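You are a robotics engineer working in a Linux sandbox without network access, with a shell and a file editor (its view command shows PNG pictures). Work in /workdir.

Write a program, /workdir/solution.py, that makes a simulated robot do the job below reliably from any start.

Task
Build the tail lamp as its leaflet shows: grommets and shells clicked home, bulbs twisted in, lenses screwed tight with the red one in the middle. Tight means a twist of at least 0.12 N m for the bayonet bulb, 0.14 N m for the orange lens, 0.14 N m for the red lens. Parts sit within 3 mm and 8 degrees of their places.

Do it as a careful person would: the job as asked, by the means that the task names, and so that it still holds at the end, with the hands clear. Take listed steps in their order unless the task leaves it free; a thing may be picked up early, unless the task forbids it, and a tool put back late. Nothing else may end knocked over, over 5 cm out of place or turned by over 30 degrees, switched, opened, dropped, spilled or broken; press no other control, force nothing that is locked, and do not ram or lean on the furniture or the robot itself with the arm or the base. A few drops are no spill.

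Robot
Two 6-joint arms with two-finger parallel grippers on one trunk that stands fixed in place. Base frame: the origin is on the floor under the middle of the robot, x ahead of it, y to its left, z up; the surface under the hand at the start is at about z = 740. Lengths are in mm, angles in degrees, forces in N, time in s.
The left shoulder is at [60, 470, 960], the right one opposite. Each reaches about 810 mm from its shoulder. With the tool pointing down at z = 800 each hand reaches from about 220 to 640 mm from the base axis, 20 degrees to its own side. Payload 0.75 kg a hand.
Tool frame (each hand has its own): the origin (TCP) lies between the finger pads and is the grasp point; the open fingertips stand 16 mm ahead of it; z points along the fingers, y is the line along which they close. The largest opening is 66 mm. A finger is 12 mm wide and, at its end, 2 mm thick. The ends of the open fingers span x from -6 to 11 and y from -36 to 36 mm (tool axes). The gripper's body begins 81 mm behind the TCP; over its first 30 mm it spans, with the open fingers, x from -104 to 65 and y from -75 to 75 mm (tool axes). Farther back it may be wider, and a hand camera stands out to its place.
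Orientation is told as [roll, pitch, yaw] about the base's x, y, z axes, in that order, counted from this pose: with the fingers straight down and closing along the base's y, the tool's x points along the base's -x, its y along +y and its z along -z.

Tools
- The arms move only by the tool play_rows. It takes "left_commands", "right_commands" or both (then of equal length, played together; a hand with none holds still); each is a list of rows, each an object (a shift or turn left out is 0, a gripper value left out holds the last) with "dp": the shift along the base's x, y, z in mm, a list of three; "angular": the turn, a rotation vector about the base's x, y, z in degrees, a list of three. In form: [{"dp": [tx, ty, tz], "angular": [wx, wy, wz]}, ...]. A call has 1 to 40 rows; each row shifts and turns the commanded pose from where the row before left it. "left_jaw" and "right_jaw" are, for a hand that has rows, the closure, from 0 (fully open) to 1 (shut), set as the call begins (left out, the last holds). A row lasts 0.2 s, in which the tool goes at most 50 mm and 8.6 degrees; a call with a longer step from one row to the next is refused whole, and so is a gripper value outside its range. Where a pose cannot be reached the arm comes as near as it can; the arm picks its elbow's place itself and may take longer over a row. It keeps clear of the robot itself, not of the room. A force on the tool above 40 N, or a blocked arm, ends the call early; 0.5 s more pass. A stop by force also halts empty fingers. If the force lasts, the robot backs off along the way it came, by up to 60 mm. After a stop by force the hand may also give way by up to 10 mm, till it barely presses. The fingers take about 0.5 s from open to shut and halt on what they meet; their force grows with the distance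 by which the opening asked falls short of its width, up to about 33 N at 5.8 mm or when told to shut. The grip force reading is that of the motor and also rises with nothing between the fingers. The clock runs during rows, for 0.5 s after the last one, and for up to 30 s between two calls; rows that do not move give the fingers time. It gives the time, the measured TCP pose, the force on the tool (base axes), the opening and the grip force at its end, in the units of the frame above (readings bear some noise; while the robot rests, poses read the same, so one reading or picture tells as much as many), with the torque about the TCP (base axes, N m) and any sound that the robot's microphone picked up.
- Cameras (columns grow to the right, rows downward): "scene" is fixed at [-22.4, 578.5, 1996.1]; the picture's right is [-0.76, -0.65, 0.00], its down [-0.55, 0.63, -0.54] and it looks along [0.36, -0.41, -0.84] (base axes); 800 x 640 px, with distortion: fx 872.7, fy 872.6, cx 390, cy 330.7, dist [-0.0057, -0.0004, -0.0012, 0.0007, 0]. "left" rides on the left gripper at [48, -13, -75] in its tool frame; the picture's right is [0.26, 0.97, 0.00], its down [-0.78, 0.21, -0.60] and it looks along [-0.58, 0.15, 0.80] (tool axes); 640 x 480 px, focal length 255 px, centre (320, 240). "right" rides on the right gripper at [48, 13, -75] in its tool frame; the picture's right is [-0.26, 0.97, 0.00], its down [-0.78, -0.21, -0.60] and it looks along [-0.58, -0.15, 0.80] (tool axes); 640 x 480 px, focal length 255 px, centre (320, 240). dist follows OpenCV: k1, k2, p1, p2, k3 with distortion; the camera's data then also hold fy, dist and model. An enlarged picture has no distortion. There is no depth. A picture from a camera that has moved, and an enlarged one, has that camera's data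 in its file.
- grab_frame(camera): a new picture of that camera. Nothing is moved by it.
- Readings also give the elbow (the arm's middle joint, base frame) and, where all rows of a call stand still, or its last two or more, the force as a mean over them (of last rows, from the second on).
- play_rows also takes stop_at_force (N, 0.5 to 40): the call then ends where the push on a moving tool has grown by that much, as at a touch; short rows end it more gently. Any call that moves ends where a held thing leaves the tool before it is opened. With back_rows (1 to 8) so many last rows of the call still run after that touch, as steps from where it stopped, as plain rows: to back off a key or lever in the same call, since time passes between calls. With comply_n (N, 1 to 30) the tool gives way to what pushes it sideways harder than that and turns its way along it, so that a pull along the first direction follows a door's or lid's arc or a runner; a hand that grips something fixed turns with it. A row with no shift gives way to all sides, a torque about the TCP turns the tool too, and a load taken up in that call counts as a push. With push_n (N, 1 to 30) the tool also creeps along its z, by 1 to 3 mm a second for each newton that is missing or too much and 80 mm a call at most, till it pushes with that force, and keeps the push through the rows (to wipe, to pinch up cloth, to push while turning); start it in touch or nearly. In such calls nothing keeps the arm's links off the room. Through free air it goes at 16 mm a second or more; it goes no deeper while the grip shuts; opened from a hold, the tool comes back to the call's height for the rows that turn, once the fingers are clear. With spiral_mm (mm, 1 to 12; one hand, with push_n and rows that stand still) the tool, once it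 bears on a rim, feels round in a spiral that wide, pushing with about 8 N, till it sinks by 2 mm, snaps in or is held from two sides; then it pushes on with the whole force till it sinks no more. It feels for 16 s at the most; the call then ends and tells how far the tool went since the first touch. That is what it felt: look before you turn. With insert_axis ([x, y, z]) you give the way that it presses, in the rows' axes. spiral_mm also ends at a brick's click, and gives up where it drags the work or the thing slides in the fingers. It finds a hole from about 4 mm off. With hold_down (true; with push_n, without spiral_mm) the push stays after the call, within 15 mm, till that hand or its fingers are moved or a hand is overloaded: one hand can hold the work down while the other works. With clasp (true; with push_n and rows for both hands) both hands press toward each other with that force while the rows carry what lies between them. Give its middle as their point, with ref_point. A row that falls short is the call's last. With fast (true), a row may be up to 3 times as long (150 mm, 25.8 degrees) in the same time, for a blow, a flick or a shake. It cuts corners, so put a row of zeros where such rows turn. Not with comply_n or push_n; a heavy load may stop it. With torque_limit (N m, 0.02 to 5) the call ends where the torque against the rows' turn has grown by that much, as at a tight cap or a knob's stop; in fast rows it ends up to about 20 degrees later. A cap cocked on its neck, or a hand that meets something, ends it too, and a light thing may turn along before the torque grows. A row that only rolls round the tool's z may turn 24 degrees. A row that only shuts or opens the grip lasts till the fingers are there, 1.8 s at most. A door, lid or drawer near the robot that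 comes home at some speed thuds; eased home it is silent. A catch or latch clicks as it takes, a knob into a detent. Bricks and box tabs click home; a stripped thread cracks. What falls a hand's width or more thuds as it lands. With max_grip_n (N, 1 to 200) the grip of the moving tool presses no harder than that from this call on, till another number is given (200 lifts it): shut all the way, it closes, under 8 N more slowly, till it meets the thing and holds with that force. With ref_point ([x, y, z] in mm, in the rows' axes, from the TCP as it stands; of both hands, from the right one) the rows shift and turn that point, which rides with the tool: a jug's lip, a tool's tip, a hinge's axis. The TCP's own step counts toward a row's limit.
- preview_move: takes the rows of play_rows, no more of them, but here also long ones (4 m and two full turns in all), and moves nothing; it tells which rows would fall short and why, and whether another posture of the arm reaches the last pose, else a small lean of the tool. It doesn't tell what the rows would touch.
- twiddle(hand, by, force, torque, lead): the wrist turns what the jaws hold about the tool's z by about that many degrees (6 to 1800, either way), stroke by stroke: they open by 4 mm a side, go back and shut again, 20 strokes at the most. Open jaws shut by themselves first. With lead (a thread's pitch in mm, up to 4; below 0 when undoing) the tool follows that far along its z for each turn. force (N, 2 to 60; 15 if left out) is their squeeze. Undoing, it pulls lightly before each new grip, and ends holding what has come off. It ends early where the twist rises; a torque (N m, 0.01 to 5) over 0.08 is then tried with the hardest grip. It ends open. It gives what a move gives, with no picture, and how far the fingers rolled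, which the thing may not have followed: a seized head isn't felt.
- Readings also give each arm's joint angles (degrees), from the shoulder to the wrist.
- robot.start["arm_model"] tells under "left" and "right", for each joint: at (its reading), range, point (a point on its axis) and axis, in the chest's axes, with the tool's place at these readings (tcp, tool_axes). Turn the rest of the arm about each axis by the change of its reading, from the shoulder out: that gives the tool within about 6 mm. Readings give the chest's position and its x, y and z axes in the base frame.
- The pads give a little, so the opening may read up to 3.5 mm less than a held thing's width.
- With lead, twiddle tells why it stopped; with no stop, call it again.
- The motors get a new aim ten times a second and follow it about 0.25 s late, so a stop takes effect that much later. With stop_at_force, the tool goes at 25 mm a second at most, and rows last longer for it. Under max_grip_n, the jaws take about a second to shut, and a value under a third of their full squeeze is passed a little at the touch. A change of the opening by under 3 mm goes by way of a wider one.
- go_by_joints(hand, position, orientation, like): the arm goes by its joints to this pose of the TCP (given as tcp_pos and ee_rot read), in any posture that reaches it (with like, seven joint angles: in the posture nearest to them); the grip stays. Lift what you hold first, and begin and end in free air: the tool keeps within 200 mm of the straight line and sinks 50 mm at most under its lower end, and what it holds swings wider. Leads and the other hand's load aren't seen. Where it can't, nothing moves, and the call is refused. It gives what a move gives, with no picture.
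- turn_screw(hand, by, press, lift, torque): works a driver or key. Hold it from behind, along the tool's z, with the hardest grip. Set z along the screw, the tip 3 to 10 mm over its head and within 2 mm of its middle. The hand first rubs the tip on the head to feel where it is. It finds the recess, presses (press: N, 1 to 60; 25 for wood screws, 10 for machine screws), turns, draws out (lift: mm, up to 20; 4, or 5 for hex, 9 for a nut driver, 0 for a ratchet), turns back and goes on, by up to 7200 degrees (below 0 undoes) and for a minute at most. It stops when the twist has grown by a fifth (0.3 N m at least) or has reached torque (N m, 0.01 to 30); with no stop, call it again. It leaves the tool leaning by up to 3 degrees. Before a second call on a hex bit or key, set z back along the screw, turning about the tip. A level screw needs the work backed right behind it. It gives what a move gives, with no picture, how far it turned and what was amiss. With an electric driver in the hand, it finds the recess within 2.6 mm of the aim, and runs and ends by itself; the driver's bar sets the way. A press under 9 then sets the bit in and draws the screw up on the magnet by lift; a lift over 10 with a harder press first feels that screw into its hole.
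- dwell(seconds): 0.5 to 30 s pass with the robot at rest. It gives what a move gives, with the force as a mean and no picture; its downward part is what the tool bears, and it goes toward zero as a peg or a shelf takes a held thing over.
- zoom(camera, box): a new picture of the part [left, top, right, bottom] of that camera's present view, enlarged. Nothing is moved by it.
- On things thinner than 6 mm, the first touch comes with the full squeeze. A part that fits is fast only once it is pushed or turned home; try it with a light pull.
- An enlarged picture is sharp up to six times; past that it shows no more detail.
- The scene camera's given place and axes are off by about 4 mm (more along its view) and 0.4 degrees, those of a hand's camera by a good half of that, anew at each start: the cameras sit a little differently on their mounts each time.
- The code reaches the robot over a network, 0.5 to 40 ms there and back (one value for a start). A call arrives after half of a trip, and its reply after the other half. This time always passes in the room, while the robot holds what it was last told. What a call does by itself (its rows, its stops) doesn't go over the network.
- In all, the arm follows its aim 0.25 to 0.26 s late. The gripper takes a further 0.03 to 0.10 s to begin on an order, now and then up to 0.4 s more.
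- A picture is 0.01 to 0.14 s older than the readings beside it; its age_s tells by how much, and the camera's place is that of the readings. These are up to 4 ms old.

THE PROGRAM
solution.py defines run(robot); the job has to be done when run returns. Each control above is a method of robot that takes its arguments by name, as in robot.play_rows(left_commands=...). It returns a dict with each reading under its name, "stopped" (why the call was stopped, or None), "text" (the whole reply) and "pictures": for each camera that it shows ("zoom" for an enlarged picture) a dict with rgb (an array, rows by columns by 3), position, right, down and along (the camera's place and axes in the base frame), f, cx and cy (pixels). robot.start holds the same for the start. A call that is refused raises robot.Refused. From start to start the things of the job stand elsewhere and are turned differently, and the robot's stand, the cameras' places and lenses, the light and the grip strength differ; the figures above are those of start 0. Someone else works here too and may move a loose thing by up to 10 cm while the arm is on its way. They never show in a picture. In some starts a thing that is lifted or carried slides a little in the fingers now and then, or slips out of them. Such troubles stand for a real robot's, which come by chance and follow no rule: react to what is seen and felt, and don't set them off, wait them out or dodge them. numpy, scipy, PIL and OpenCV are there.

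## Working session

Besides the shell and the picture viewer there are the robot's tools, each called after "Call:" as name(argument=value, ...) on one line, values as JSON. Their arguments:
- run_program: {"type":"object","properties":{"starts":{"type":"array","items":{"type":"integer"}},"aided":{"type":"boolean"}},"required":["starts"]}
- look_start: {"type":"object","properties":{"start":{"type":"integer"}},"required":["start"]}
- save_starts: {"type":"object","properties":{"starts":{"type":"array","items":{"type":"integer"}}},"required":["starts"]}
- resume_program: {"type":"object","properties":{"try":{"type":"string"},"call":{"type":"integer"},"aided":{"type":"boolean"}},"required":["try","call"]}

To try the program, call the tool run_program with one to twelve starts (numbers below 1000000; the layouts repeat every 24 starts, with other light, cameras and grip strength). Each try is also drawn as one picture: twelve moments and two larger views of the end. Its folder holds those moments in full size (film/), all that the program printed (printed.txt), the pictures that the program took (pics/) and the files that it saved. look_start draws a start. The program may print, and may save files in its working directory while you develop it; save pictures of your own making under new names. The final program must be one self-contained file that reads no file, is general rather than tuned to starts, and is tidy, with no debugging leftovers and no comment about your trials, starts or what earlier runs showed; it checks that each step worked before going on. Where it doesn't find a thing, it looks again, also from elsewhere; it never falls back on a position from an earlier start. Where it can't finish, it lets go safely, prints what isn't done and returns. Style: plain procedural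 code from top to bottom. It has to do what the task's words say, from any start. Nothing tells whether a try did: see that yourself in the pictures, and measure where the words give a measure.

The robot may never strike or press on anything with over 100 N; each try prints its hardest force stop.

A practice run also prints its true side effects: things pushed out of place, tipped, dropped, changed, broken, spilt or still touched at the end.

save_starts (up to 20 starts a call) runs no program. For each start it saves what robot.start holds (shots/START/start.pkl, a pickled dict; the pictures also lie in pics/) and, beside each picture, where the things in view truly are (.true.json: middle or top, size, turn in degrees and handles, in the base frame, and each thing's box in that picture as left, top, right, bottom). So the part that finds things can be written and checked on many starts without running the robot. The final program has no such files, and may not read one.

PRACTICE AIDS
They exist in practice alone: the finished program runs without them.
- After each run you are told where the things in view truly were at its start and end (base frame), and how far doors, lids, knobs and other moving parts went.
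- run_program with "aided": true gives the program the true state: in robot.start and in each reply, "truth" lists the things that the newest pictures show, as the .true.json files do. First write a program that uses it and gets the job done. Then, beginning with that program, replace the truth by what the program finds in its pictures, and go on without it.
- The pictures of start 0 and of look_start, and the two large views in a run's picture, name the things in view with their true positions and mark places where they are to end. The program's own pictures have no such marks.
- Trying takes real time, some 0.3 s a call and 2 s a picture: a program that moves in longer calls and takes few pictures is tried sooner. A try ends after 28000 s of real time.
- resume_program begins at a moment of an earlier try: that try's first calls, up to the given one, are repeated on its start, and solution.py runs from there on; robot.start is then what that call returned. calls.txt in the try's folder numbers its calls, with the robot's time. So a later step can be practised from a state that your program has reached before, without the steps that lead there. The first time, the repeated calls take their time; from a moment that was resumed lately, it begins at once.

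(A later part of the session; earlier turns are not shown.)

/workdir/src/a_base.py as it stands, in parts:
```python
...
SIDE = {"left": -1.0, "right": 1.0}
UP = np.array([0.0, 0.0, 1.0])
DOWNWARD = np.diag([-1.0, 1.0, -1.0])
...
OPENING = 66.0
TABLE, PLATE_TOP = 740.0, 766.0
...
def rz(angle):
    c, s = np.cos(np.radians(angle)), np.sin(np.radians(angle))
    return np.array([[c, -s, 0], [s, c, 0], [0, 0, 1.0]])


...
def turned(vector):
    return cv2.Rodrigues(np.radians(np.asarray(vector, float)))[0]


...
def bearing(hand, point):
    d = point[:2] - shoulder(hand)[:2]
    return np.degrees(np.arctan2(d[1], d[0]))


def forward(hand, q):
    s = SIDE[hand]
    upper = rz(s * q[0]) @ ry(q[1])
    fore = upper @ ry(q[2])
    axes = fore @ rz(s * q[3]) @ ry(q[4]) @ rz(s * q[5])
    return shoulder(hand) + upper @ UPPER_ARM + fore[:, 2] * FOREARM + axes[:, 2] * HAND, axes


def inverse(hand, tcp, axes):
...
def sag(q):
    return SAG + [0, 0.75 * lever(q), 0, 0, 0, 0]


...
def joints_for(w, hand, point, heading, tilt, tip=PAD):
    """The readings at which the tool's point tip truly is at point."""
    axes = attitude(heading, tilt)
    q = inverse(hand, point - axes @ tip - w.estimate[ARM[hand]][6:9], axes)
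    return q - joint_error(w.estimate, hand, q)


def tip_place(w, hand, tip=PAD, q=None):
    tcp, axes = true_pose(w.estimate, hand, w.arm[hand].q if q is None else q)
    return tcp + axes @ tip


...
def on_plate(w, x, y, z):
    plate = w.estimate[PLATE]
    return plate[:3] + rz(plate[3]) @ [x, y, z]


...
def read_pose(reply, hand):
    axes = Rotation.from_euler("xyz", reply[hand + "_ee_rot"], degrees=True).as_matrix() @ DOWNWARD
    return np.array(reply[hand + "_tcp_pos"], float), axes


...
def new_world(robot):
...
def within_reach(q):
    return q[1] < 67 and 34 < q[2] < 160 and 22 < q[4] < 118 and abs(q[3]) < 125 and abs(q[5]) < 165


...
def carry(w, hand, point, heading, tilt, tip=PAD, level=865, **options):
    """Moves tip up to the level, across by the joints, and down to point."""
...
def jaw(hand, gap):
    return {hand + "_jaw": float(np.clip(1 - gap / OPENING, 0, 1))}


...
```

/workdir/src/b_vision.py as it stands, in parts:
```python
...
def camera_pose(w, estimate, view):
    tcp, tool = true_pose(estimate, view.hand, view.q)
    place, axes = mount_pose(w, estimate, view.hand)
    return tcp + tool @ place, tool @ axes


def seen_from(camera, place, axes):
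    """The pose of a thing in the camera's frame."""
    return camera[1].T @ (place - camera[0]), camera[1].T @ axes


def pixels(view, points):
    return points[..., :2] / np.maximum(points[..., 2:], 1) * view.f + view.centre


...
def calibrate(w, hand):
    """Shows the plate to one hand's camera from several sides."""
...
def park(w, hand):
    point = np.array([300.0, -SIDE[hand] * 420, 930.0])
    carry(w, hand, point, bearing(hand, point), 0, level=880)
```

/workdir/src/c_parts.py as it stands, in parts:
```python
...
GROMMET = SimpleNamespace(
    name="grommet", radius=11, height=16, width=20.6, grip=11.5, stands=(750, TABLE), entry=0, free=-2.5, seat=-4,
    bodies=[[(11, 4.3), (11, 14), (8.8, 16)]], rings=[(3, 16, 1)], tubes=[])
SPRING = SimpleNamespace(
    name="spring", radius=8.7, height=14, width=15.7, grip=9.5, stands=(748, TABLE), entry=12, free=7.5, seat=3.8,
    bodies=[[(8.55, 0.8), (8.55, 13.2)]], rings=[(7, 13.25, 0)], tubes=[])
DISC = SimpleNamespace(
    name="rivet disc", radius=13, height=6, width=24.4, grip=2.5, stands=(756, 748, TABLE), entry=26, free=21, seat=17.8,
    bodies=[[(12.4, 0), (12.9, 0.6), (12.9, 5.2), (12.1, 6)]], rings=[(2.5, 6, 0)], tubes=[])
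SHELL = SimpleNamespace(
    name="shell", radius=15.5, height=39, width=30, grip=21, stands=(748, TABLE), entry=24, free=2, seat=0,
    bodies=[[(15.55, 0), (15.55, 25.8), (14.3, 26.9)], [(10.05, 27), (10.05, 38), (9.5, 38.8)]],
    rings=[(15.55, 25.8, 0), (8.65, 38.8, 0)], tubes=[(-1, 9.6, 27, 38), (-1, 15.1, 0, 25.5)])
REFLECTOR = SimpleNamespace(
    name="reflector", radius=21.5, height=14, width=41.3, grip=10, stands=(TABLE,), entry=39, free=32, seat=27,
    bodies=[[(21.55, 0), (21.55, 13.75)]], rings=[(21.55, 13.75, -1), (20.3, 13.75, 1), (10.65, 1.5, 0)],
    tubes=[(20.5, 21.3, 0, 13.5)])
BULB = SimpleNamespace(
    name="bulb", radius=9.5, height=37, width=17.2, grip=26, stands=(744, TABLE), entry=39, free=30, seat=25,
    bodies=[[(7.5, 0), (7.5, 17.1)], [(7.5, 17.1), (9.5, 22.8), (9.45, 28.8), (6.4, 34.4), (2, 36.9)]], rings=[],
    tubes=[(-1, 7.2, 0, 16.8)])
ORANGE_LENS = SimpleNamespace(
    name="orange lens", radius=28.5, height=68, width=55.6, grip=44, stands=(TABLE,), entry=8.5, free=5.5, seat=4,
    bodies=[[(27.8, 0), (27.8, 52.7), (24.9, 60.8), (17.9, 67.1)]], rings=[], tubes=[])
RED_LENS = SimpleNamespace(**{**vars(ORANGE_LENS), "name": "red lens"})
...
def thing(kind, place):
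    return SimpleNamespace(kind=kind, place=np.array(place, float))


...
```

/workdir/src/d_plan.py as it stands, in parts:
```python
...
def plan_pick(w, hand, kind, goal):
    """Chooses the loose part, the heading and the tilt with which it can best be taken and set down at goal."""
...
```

View /workdir/tmp/a.png

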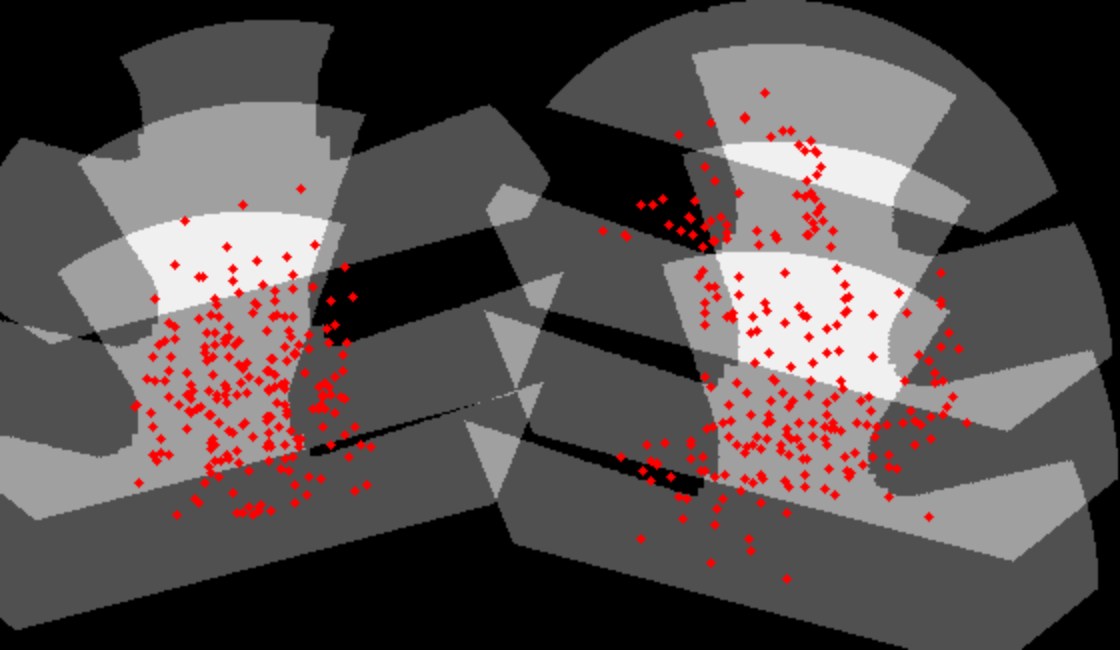

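```bash
cd /workdir; cat > src/e_find.py <<'E'


# ---------------------------------------------------------------- finding parts

WIDE = [100, 0, 540, 330]


def close_look(w, hand, point, radius):
    """An enlarged picture of a ball round point."""
    arm = w.arm[hand]
    place = seen_from(camera_pose(w, w.estimate, SimpleNamespace(hand=hand, q=arm.q)), point, np.eye(3))[0]
    half = np.array([4 / 3, 1]) * np.clip(radius * arm.f * np.linalg.norm(place) / place[2] ** 2, 42, 239)
    middle = np.clip(pixels(arm, place), half, [640, 480] - half)
    return look(w, hand, [int(v) for v in np.r_[middle - half, middle + half]])


def look_over(w, hand, spot):
    """A picture of the table round spot from high above."""
    heading = bearing(hand, spot)
    for tilt in range(0, 45, 5):
        point = np.r_[spot, TABLE + 190] - rz(heading)[:, 0] * 190 * np.tan(np.radians(tilt + 12))
        if within_reach(joints_for(w, hand, point, heading, tilt)):
            break
    carry(w, hand, point, heading, tilt, **jaw(hand, OPENING))
    return look(w, hand, WIDE)


def spots_round(hand, centre):
    """Spots on this hand's side of the table, the nearest to centre first."""
    spots = [np.array([x, -SIDE[hand] * y]) for x in (290.0, 410.0, 540.0, 680.0) for y in (0, 120, 245, 370, 490)]
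    return sorted(spots, key=lambda spot: np.linalg.norm(spot - centre[:2]))
E
cat > src/dev.py <<'E'


# ---- development harness
import pickle, traceback, sys, time
np.set_printoptions(precision=1, suppress=True, linewidth=200)
LOG, VIEWS, SNAP, TRUE = [], [], {}, {}
class Rec:
    def __init__(s, robot): s._r = robot; s.start = robot.start; s.Refused = robot.Refused; s.n = 0; s.t = 0; s.truth = robot.start.get('truth', [])
    def __getattr__(s, name):
        def call(**kw):
            r = getattr(s._r, name)(**kw); s.n += 1; s.t = r.get('time', s.t); s.truth = r.get('truth', s.truth); s.last = r
            LOG.append((s.n, name, kw, {k: v for k, v in r.items() if k not in ('pictures', 'text', 'truth')}))
            if r.get('stopped'): P('STOPPED', r['stopped'])
            if r.get('heard'): P('heard', r['heard'])
            return r
        return call
def P(*a):
    print('[%d %.0fs]' % (REC.n, REC.t), *a, file=OUT, flush=True)
_look = look
def look(w, hand, box=None):
    v = _look(w, hand, box)
    VIEWS.append(dict(n=REC.n, hand=hand, gap=v.gap, f=v.f, centre=v.centre, q=v.q, box=box, estimate=w.estimate.copy(), truth=REC.truth, tag=TRUE.get('tag'),
                      png=cv2.imencode('.png', v.rgb)[1], mount=w.arm[hand].mount, caller=[f.name for f in traceback.extract_stack()[-5:-1]]))
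    return v
_job = globals().get('job') or run
def run(robot):
    global OUT, REC
    OUT = open('notes.txt', 'w'); REC = Rec(robot)
    try:
        _job(REC)
    except Exception:
        traceback.print_exc(file=sys.stdout)
    pickle.dump((LOG, VIEWS, SNAP), open('log.pkl', 'wb'))
E
cat > src/x5.py <<'E'


def job(robot):
    w = new_world(robot); NM = {'coil': SPRING, 'brown': DISC, 'holder': SHELL, 'chrome': REFLECTOR, 'bayonet': BULB, 'orange': ORANGE_LENS, 'red': RED_LENS}
    park(w, 'left'); calibrate(w, 'right'); park(w, 'right'); calibrate(w, 'left'); P(w.estimate)
    H = np.eye(36)[[32, 33, 35]]; Kg = w.spread @ H.T @ np.linalg.inv(H @ w.spread @ H.T + np.diag([.1, .1, .01])); w.estimate = w.estimate + Kg @ ([495, 25, 0] - H @ w.estimate)
    def merge():
        for t in robot.truth:
            k = NM.get(t['name'].split()[0]) or (GROMMET if t['name'].startswith('mount') else None)
            if k and not any(np.linalg.norm(u.place[:2] - t['centre'][:2]) < 5 for u in w.loose): w.loose.append(thing(k, np.r_[t['centre'][:2], k.stands[0]]))
    for hand, c, n in (('left', [470, 310], 4), ('right', [520, -230], 9)):
        for spot in spots_round(hand, np.array(c))[:n]:
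            TRUE['tag'] = ('survey',); look_over(w, hand, spot); merge()
        if hand == 'right':
            B = sorted([t.place for t in w.loose if t.kind is BULB], key=lambda p: -p[1]); d = B[-1] - B[0]; d *= 45 / np.linalg.norm(d)
            w.loose = [t for t in w.loose if t.kind not in (BULB, GROMMET)] + [thing(BULB if i < 3 else GROMMET, np.r_[(B[0] + i * d)[:2], 744 if i < 3 else 750]) for i in range(5)]
        P([(t.kind.name, t.place[:2].tolist()) for t in w.loose])
        todo = [(k, y) for k in (SPRING, DISC, SHELL) for y in (-82, 82)] if hand == 'left' else [(GROMMET, -136), (REFLECTOR, 82), (REFLECTOR, -82), (BULB, 82), (BULB, -82), (ORANGE_LENS, 82), (RED_LENS, 0)]
        for k, y in todo:
            c = plan_pick(w, hand, k, on_plate(w, 0, y, k.seat))
            if not c: P('no plan', k.name, y); continue
            part, hd, tilt = c; TRUE['tag'] = ('hover', k.name, part.place, tilt)
            point = part.place + UP * (max(k.height, 39 if hand == 'left' else 0) + 25); carry(w, hand, point, hd, tilt, level=845)
            P(k.name, tilt, round(hd), tip_place(w, hand) - point, w.arm[hand].q); look(w, hand); close_look(w, hand, part.place + UP * k.height / 2, np.hypot(k.radius, k.height / 2) + 10)
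        park(w, hand)
E
cat > build.sh <<'E'
#!/bin/bash
cd /workdir; cat src/a_base.py src/b_vision.py src/c_parts.py src/d_plan.py src/e_find.py "$@" > solution.py; python3 -c "import solution"
E
chmod +x build.sh; ./build.sh src/x5.py src/dev.py
cat > tmp/fake.py <<'E'
"""A crude stand-in for the robot, for smoke tests: perfect joints and stored pictures."""
import sys,pickle,json,glob,os; sys.path.insert(0,'/workdir'); import solution as S, numpy as np
from scipy.spatial.transform import Rotation
class Fake:
    Refused=type('Refused',(Exception,),{})
    def __init__(s,k):
        s.start=pickle.load(open(f'/workdir/shots/{k}/start.pkl','rb')); s.truth=json.load(open(glob.glob(f'/workdir/shots/{k}/pics/*scene.true.json')[0]))['things']
        s.aim={h:(np.array(s.start[h+'_tcp_pos'])+[0,0,6.5],S.DOWNWARD) for h in S.HANDS}; s.q={h:S.inverse(h,*S.read_pose(s.start,h)) for h in S.HANDS}; s.gap={h:66 for h in S.HANDS}; s.t=0
        s.mount={h:S.new_world(s).arm[h].mount for h in S.HANDS}
    def play_rows(s,**kw):
        r=dict(stopped=None,text='',truth=s.truth)
        for h in S.HANDS:
            for row in kw.get(h+'_commands',[]):
                assert np.linalg.norm(row['dp'])<50 and np.linalg.norm(row['angular'])<8.6
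                s.aim[h]=(s.aim[h][0]+row['dp'],S.turned(row['angular'])@s.aim[h][1]); a=S.inverse(h,*s.aim[h]); a=a+S.sag(a); old=s.q[h]; s.q[h]=np.clip(old,a-S.PLAY,a+S.PLAY); s.t+=.2
                assert abs(s.q[h]-old).max()<15,(old,s.q[h])
            if h+'_jaw' in kw: s.gap[h]=66*(1-kw[h+'_jaw'])
            p,A=S.forward(h,s.q[h]); r.update({h+'_tcp_pos':p,h+'_ee_rot':Rotation.from_matrix(A@S.DOWNWARD.T).as_euler('xyz',degrees=True),h+'_finger_gap':s.gap[h],h+'_contact_force':[0,0,0],h+'_moment':[0,0,0]})
        s.t+=.5; r['time']=s.t; return r
    def grab_frame(s,camera,box=None):
        p,A=S.forward(camera,s.q[camera]); m=s.mount[camera]; C=A@m[1]; d=dict(s.start['pictures'][camera],position=p+A@m[0],right=C[:,0],down=C[:,1],along=C[:,2])
        if box: assert 0<=box[0]<box[2]<=640 and 0<=box[1]<box[3]<=480,box
        return dict(pictures={camera:d,'zoom':d},stopped=None)
    zoom=grab_frame
if __name__=='__main__':
    os.chdir('/workdir/tmp'); S.calibrate=lambda w,h:None; S.run(Fake(int(sys.argv[1]))); print(open('notes.txt').read())
E
python3 tmp/fake.py 18 | cut -c1-160
```

```text
[2 7s] [  0.   0.   0.   0.   0.   0.   0.   0.   0.   0.   0.   0.   0.   0.   0.   0.   0.   0.   0.   0.   0.   0.   0.   0.   0.   0.   0.   0.   0.   0.   
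[10 17s] [('spring', [342.0, 301.0]), ('rivet disc', [391.0, 331.0]), ('reflector', [462.0, -152.0]), ('spring', [373.0, 250.0]), ('rivet disc', [423.0, 280.0])
[11 21s] spring 29 29 [-0.  0. -0.] [ 48.1  11.3 133.  -48.2  39.4 116.2]
[14 24s] spring 2 -1 [-0.  0. -0.] [ 31.3  11.7 124.8  -1.5  41.7  31.4]
[17 28s] rivet disc 29 49 [-0.  0. -0.] [ 43.9  32.4  93.1 -33.8  60.6 111. ]
[20 32s] rivet disc 2 7 [-0.  0. -0.] [ 23.1  14.9 117.6  -1.4  45.7  31.3]
[23 38s] shell 29 -96 [-0.  0. -0.] [   1.3   24.2  110.3   36.6   54.1 -118.7]
[26 42s] shell 2 -25 [ 0. -0.  0.] [25.3 35.9 82.8  0.  59.3 -0. ]
[47 74s] [('spring', [342.0, 301.0]), ('rivet disc', [391.0, 331.0]), ('reflector', [462.0, -152.0]), ('spring', [373.0, 250.0]), ('rivet disc', [423.0, 280.0])
[48 79s] grommet 2 -69 [-0. -0. -0.] [ 11.6  25.  107.9  -2.7  46.8  82.4]
[51 87s] reflector 44 70 [-0.  -0.  -0.1] [ 18.6  45.9  84.   63.2  37.2 -99.3]
[54 91s] reflector 8 38 [-0. -0. -0.] [38.3 39.3 84.  -0.  48.6 -0. ]
[57 96s] bulb 44 -44 [-0. -0. -0.] [ 56.1  33.  103.7 -49.7  63.8 131.1]
[60 104s] bulb 8 104 [-0. -0. -0.] [ 20.3  22.7 108.5  10.7  48.4 -90.7]
[62 104s] no plan orange lens 82
[63 109s] red lens 26 26 [0. 0. 0.] [26.  54.9 46.5  0.  52.6 -0. ]
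```

```bash
cd /workdir && ls && ls src tmp && cat build.sh && wc -l src/*.py && cat src/a_base.py
```

```text
build.sh
old
pics
runs
shots
solution.py
src
start0
tmp
src:
a_base.py
b_vision.py
c_parts.py
d_plan.py
dev.py
e_find.py
x1.py
x2.py
x3.py
x4.py
x5.py
xr.py
xu.py

tmp:
V.pkl
a.png
b.png
click.py
cover.py
err.py
err2.py
fake.py
fing.py
fing2.py
fits.pkl
fits2.pkl
head.py
jl.py
kin.py
leaf.py
log.pkl
m0.png
m1.png
m2.png
m3.png
mont.py
notes.txt
o_15_1.png
o_15_10.png
o_15_13.png
o_15_16.png
o_15_19.png
o_15_22.png
o_15_25.png
o_15_28.png
o_15_31.png
o_15_34.png
o_15_37.png
o_15_4.png
o_15_40.png
o_15_43.png
o_15_46.png
o_15_49.png
o_15_52.png
o_15_55.png
o_15_58.png
o_15_61.png
o_15_64.png
o_15_7.png
o_9_1.png
o_9_10.png
o_9_13.png
o_9_16.png
o_9_19.png
o_9_22.png
o_9_25.png
o_9_28.png
o_9_31.png
o_9_34.png
o_9_37.png
o_9_4.png
o_9_40.png
o_9_43.png
o_9_46.png
o_9_49.png
o_9_52.png
o_9_55.png
o_9_58.png
o_9_61.png
o_9_64.png
o_9_7.png
ortho.py
plan.py
plate0.py
plate1.py
plate2.py
rest.npy
rest.py
rest2.py
shape.py
shape1.py
shape2.py
st.py
stiff.py
t1.py
tile.py
top.py
top0.png
top1.png
vis0.py
#!/bin/bash
cd /workdir; cat src/a_base.py src/b_vision.py src/c_parts.py src/d_plan.py src/e_find.py "$@" > solution.py; python3 -c "import solution"
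  306 src/a_base.py
  284 src/b_vision.py
   65 src/c_parts.py
   62 src/d_plan.py
   33 src/dev.py
   31 src/e_find.py
   15 src/x1.py
   28 src/x2.py
   67 src/x3.py
   21 src/x4.py
   25 src/x5.py
   20 src/xr.py
   11 src/xu.py
  968 total
"""Builds the three-lamp tail light: grommets, springs, discs, shells, reflectors, bulbs, lenses.

Lengths are in mm and angles in degrees. The arms' readings are off by a few degrees, so the hand
cameras first calibrate each arm against the base plate; every pose below is then a true one.
"""
import re
from types import SimpleNamespace

import cv2
import numpy as np
from scipy.ndimage import map_coordinates
from scipy.spatial.transform import Rotation

HANDS = ("left", "right")
SIDE = {"left": -1.0, "right": 1.0}
UP = np.array([0.0, 0.0, 1.0])
DOWNWARD = np.diag([-1.0, 1.0, -1.0])
UPPER_ARM, FOREARM, HAND = np.array([59.55, 0.0, 300.0]), 300.0, 199.74
PAD = np.array([3.65, 0.0, 12.0])  # where the fingertips pinch, in tool axes
OPENING = 66.0
TABLE, PLATE_TOP = 740.0, 766.0

# Each joint rests off its aim by SAG, give or take PLAY, and yields by 1 / STIFFNESS degrees per N m.
SAG = np.array([-0.07, 1.13, 0.39, 0.14, 0.05, -0.24])
PLAY = np.array([0.13, 0.84, 0.35, 0.15, 0.17, 0.14])
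STIFFNESS = np.array([5.0, 5.5, 5.0, 3.0, 3.0, 3.0])

# The estimate holds, per arm, six joint offsets, the shoulder's shift, the camera's shift and turn and
# the shoulder's droop; then the plate's place and yaw.
ARM = {"left": slice(0, 16), "right": slice(16, 32)}
PLATE = slice(32, 36)
ARM_SPREAD = [0.4, 0.4, 0.3, 1.5, 2.5, 2.5, 4, 4, 2, 1.8, 1.8, 1.8, 0.2, 0.2, 0.2, 0.2]


class Trouble(Exception):
    """A step that could not be done."""


# ---------------------------------------------------------------- geometry

def rz(angle):
    c, s = np.cos(np.radians(angle)), np.sin(np.radians(angle))
    return np.array([[c, -s, 0], [s, c, 0], [0, 0, 1.0]])


def ry(angle):
    c, s = np.cos(np.radians(angle)), np.sin(np.radians(angle))
    return np.array([[c, 0, s], [0, 1.0, 0], [-s, 0, c]])


def turned(vector):
    return cv2.Rodrigues(np.radians(np.asarray(vector, float)))[0]


def turn_of(matrix):
    return Rotation.from_matrix(matrix).as_rotvec(degrees=True)


def attitude(heading, tilt):
    """Tool axes with the fingers leaning towards the heading and closing level across it."""
    return rz(heading) @ ry(-tilt) @ DOWNWARD


def shoulder(hand):
    return np.array([60.0, -470.0 * SIDE[hand], 960.0])


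def bearing(hand, point):
    d = point[:2] - shoulder(hand)[:2]
    return np.degrees(np.arctan2(d[1], d[0]))


def forward(hand, q):
    s = SIDE[hand]
    upper = rz(s * q[0]) @ ry(q[1])
    fore = upper @ ry(q[2])
    axes = fore @ rz(s * q[3]) @ ry(q[4]) @ rz(s * q[5])
    return shoulder(hand) + upper @ UPPER_ARM + fore[:, 2] * FOREARM + axes[:, 2] * HAND, axes


def inverse(hand, tcp, axes):
    s = SIDE[hand]
    wrist = tcp - axes[:, 2] * HAND - shoulder(hand)
    length = np.linalg.norm(UPPER_ARM)
    crank = np.arctan2(UPPER_ARM[0], UPPER_ARM[2])
    bend = np.arccos(np.clip((wrist @ wrist - length ** 2 - FOREARM ** 2) / (2 * length * FOREARM), -1, 1))
    lean = np.arctan2(np.hypot(wrist[0], wrist[1]), wrist[2]) - crank
    lean -= np.arctan2(FOREARM * np.sin(bend), length + FOREARM * np.cos(bend))
    q1, q2, q3 = np.degrees([np.arctan2(wrist[1], wrist[0]), lean, bend + crank])
    m = (rz(q1) @ ry(q2 + q3)).T @ axes
    q4, q5, q6 = np.degrees([np.arctan2(m[1, 2], m[0, 2]), np.arccos(np.clip(m[2, 2], -1, 1)),
                             np.arctan2(m[2, 1], -m[2, 0])])
    return np.array([s * q1, q2, q3, s * q4, q5, s * q6])


def lever(q):
    """How much more than usual the arm's weight bears on the shoulder."""
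    return np.sin(np.radians(q[1] + 11)) + np.sin(np.radians(q[1] + q[2])) - 1.7


def sag(q):
    return SAG + [0, 0.75 * lever(q), 0, 0, 0, 0]


def joint_error(estimate, hand, q):
    """By how much the joints truly stand off their readings q."""
    arm = estimate[ARM[hand]]
    error = arm[:6].copy()
    error[1] += arm[15] * lever(q)
    return error


def true_pose(estimate, hand, q):
    tcp, axes = forward(hand, q + joint_error(estimate, hand, q))
    return tcp + estimate[ARM[hand]][6:9], axes


def joints_for(w, hand, point, heading, tilt, tip=PAD):
    """The readings at which the tool's point tip truly is at point."""
    axes = attitude(heading, tilt)
    q = inverse(hand, point - axes @ tip - w.estimate[ARM[hand]][6:9], axes)
    return q - joint_error(w.estimate, hand, q)


def tip_place(w, hand, tip=PAD, q=None):
    tcp, axes = true_pose(w.estimate, hand, w.arm[hand].q if q is None else q)
    return tcp + axes @ tip


def jacobian(function, x, step=1e-3):
    here = function(x)
    return np.array([(function(x + d) - here) / step for d in np.eye(len(x)) * step]).T


def on_plate(w, x, y, z):
    plate = w.estimate[PLATE]
    return plate[:3] + rz(plate[3]) @ [x, y, z]


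# ---------------------------------------------------------------- moving

def read_pose(reply, hand):
    axes = Rotation.from_euler("xyz", reply[hand + "_ee_rot"], degrees=True).as_matrix() @ DOWNWARD
    return np.array(reply[hand + "_tcp_pos"], float), axes


def note(w, reply):
    """Takes over the readings and the sounds of a reply."""
    for hand in HANDS:
        arm = w.arm[hand]
        arm.pose = read_pose(reply, hand)
        arm.q = inverse(hand, *arm.pose)
        arm.gap = reply[hand + "_finger_gap"]
        arm.load = reply[hand + "_contact_force"][2]
        arm.twist = reply[hand + "_moment"][2]
    w.sounds += re.findall("snap|pop|crack", str(reply.get("heard")))


def new_world(robot):
    w = SimpleNamespace(robot=robot, arm={}, sounds=[], loose=[], built=[])
    w.estimate = np.r_[np.zeros(32), 500.0, 0.0, PLATE_TOP, 0.0]
    w.spread = np.diag(np.r_[ARM_SPREAD, ARM_SPREAD, 100, 100, 0.3, 10] ** 2)
    for hand in HANDS:
        tcp, axes = read_pose(robot.start, hand)
        camera = robot.start["pictures"][hand]
        w.arm[hand] = SimpleNamespace(aim=(tcp + 6.5 * UP, DOWNWARD), ahead=np.zeros(6), heading=0.0, tilt=0.0,
                                      held=None, f=camera["f"], centre=np.array([camera["cx"], camera["cy"]]),
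                                      mount=(axes.T @ (camera["position"] - tcp), axes.T @ camera_axes(camera)))
    note(w, robot.start)
    return w


def aim_of(w, hand):
    return inverse(hand, *w.arm[hand].aim)


def send(w, hand, aims, **options):
    """Plays the rows that lead the aim through these joint angles."""
    arm = w.arm[hand]
    poses = [arm.aim]
    for q in aims:
        (place, axes), (goal, goal_axes) = poses[-1], forward(hand, q)
        turn = turn_of(goal_axes @ axes.T)
        count = 1 + int(max(np.linalg.norm(goal - place) / 48, np.linalg.norm(turn) / 8.3))
        poses += [(place + (goal - place) * k / count, turned(turn * k / count) @ axes) for k in range(1, count + 1)]
    for first in range(0, len(poses) - 1, 40):
        leg = poses[first:first + 41]
        rows = [{"dp": (b[0] - a[0]).tolist(), "angular": turn_of(b[1] @ a[1].T).tolist()} for a, b in zip(leg, leg[1:])]
        reply = w.robot.play_rows(**{hand + "_commands": rows}, **options)
        note(w, reply)
        arm.aim = arm.pose if reply["stopped"] else leg[-1]
        if reply["stopped"]:
            raise Trouble(reply["stopped"])


def follow(w, hand, path, speed, **options):
    """Leads the joints gently along a fine path, each aimed ahead by its play; speed is in mm a row."""
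    arm = w.arm[hand]
    poses = [forward(hand, q) for q in path]
    cost = [max(np.linalg.norm(b[0] - a[0]) / speed, np.linalg.norm(turn_of(b[1] @ a[1].T)) / 5.5, abs(step).max() / 9)
            for a, b, step in zip(poses, poses[1:], np.diff(path, axis=0))]
    clock = np.r_[0, np.cumsum(np.array(cost) + 1e-6)]
    count = int(clock[-1]) + 5
    pace = np.minimum(np.minimum(np.arange(1, count + 1) / 3, np.arange(count, 0, -1) ** 1.5 / 8), 1)
    rows = np.array([np.interp(np.r_[0, np.cumsum(pace)] / pace.sum() * clock[-1], clock, q) for q in path.T]).T
    aims = []
    for q, step in zip(rows[1:], np.diff(rows, axis=0)):
        arm.ahead = np.where(abs(step) > 0.01, np.sign(step), arm.ahead)
        aims.append(q - sag(q) + arm.ahead * PLAY)
    send(w, hand, aims, **options)


def straight(w, hand, start, goal, tip):
    """The joint path that takes tip along a straight line between two (point, heading, tilt) poses."""
    poses = np.linspace(np.r_[tuple(start)], np.r_[tuple(goal)], 16)
    return np.array([joints_for(w, hand, pose[:3], *pose[3:], tip) for pose in poses])


def straight_from_here(w, hand, goal, tip):
    arm = w.arm[hand]
    path = straight(w, hand, (tip_place(w, hand, tip), arm.heading, arm.tilt), goal, tip)
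    return path + np.outer(np.linspace(1, 0, len(path)), arm.q - path[0])


def within_reach(q):
    return q[1] < 67 and 34 < q[2] < 160 and 22 < q[4] < 118 and abs(q[3]) < 125 and abs(q[5]) < 165


def reaching(w, hand, point, heading, tilt, tip):
    """The pose, with as much more tilt as the arm needs to get there."""
    while tilt < 65 and joints_for(w, hand, point, heading, tilt, tip)[2] < 32:
        tilt += 1
    return point, heading, tilt


def glide(w, hand, point, tip=PAD, speed=8, **options):
    """Moves the tool's point tip slowly straight to point."""
    arm = w.arm[hand]
    goal = reaching(w, hand, point, arm.heading, arm.tilt, tip)
    follow(w, hand, straight_from_here(w, hand, goal, tip), speed, **options)
    arm.tilt = goal[2]


def carry(w, hand, point, heading, tilt, tip=PAD, level=865, **options):
    """Moves tip up to the level, across by the joints, and down to point."""
    arm, here = w.arm[hand], tip_place(w, hand, tip)
    lifted = reaching(w, hand, np.r_[here[:2], max(here[2], level)], arm.heading, arm.tilt, tip)
    above = reaching(w, hand, np.r_[point[:2], max(point[2], level)], heading, tilt, tip)
    up, down = straight_from_here(w, hand, lifted, tip), straight(w, hand, above, (point, heading, tilt), tip)
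    across = np.linspace(up[-1], down[0], 32)
    for q in across[1:-1]:
        place = tip_place(w, hand, tip, q)
        q[1] -= np.degrees(max(level - place[2], 0) / np.linalg.norm((place - shoulder(hand))[:2]))
    follow(w, hand, np.vstack([up, across, down]), 28, **options)
    arm.heading, arm.tilt = heading, tilt


def nudge(w, hand, shift, tip=PAD):
    """Shifts tip a little with the shoulder and the wrist, which answer best to small steps."""
    arm = w.arm[hand]
    slope = jacobian(lambda q: tip_place(w, hand, tip, q), arm.q)
    free = [1, 3, 4] if shift[2] else [3, 4]
    step = np.zeros(6)
    step[free] = np.linalg.solve(slope[:len(free), free], shift[:len(free)])
    ahead = np.where(abs(step) > 0.05, np.sign(step), arm.ahead)
    aim = aim_of(w, hand) + (ahead - arm.ahead) * PLAY * [0, 1, 0, 0.6, 0.6, 0]
    arm.ahead = ahead
    count = 1 + int(np.linalg.norm(shift) / 2)
    send(w, hand, aim + np.outer(np.arange(1, count + 1) / count, step))


def approach(w, hand, point, tip=PAD, within=0.6):
    """Lowers tip onto point in short steps, mending its side error on the way; fails if it bears on something."""
    arm = w.arm[hand]
    if tip_place(w, hand, tip)[2] > point[2] + 13:
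        glide(w, hand, point + 8 * UP, tip)
    for step in range(14):
        error = point - tip_place(w, hand, tip)
        aside = np.linalg.norm(error[:2])
        if arm.load > 6 or aside > 15:
            return False
        if aside < within * (1 + step / 12) and error[2] > -1.2:
            break
        down = max(0.6 * error[2], -3.5) if error[2] < -1.2 and aside < 2 - error[2] / 2 else 0
        nudge(w, hand, np.r_[0.8 * error[:2] * (aside > within / 2), down], tip)
    return True


def push(w, hand, force, tip=PAD):
    """Bears down on what tip touches by so many newtons more, without a side load."""
    slope = jacobian(lambda q: tip_place(w, hand, tip, q), w.arm[hand].q)
    step = -force * np.degrees(slope[2]) / 1000 / STIFFNESS
    send(w, hand, aim_of(w, hand) + np.outer([1 / 3, 2 / 3, 1], step))


def jaw(hand, gap):
    return {hand + "_jaw": float(np.clip(1 - gap / OPENING, 0, 1))}


def slacken(w, hand, rows=1, **options):
    """Aims the shoulder at where it stands, so that it neither presses nor creeps."""
    arm, aim = w.arm[hand], aim_of(w, hand)
    aim[1], arm.ahead[1] = (arm.q - sag(arm.q))[1], 0
    send(w, hand, [aim] * rows, **options)
```

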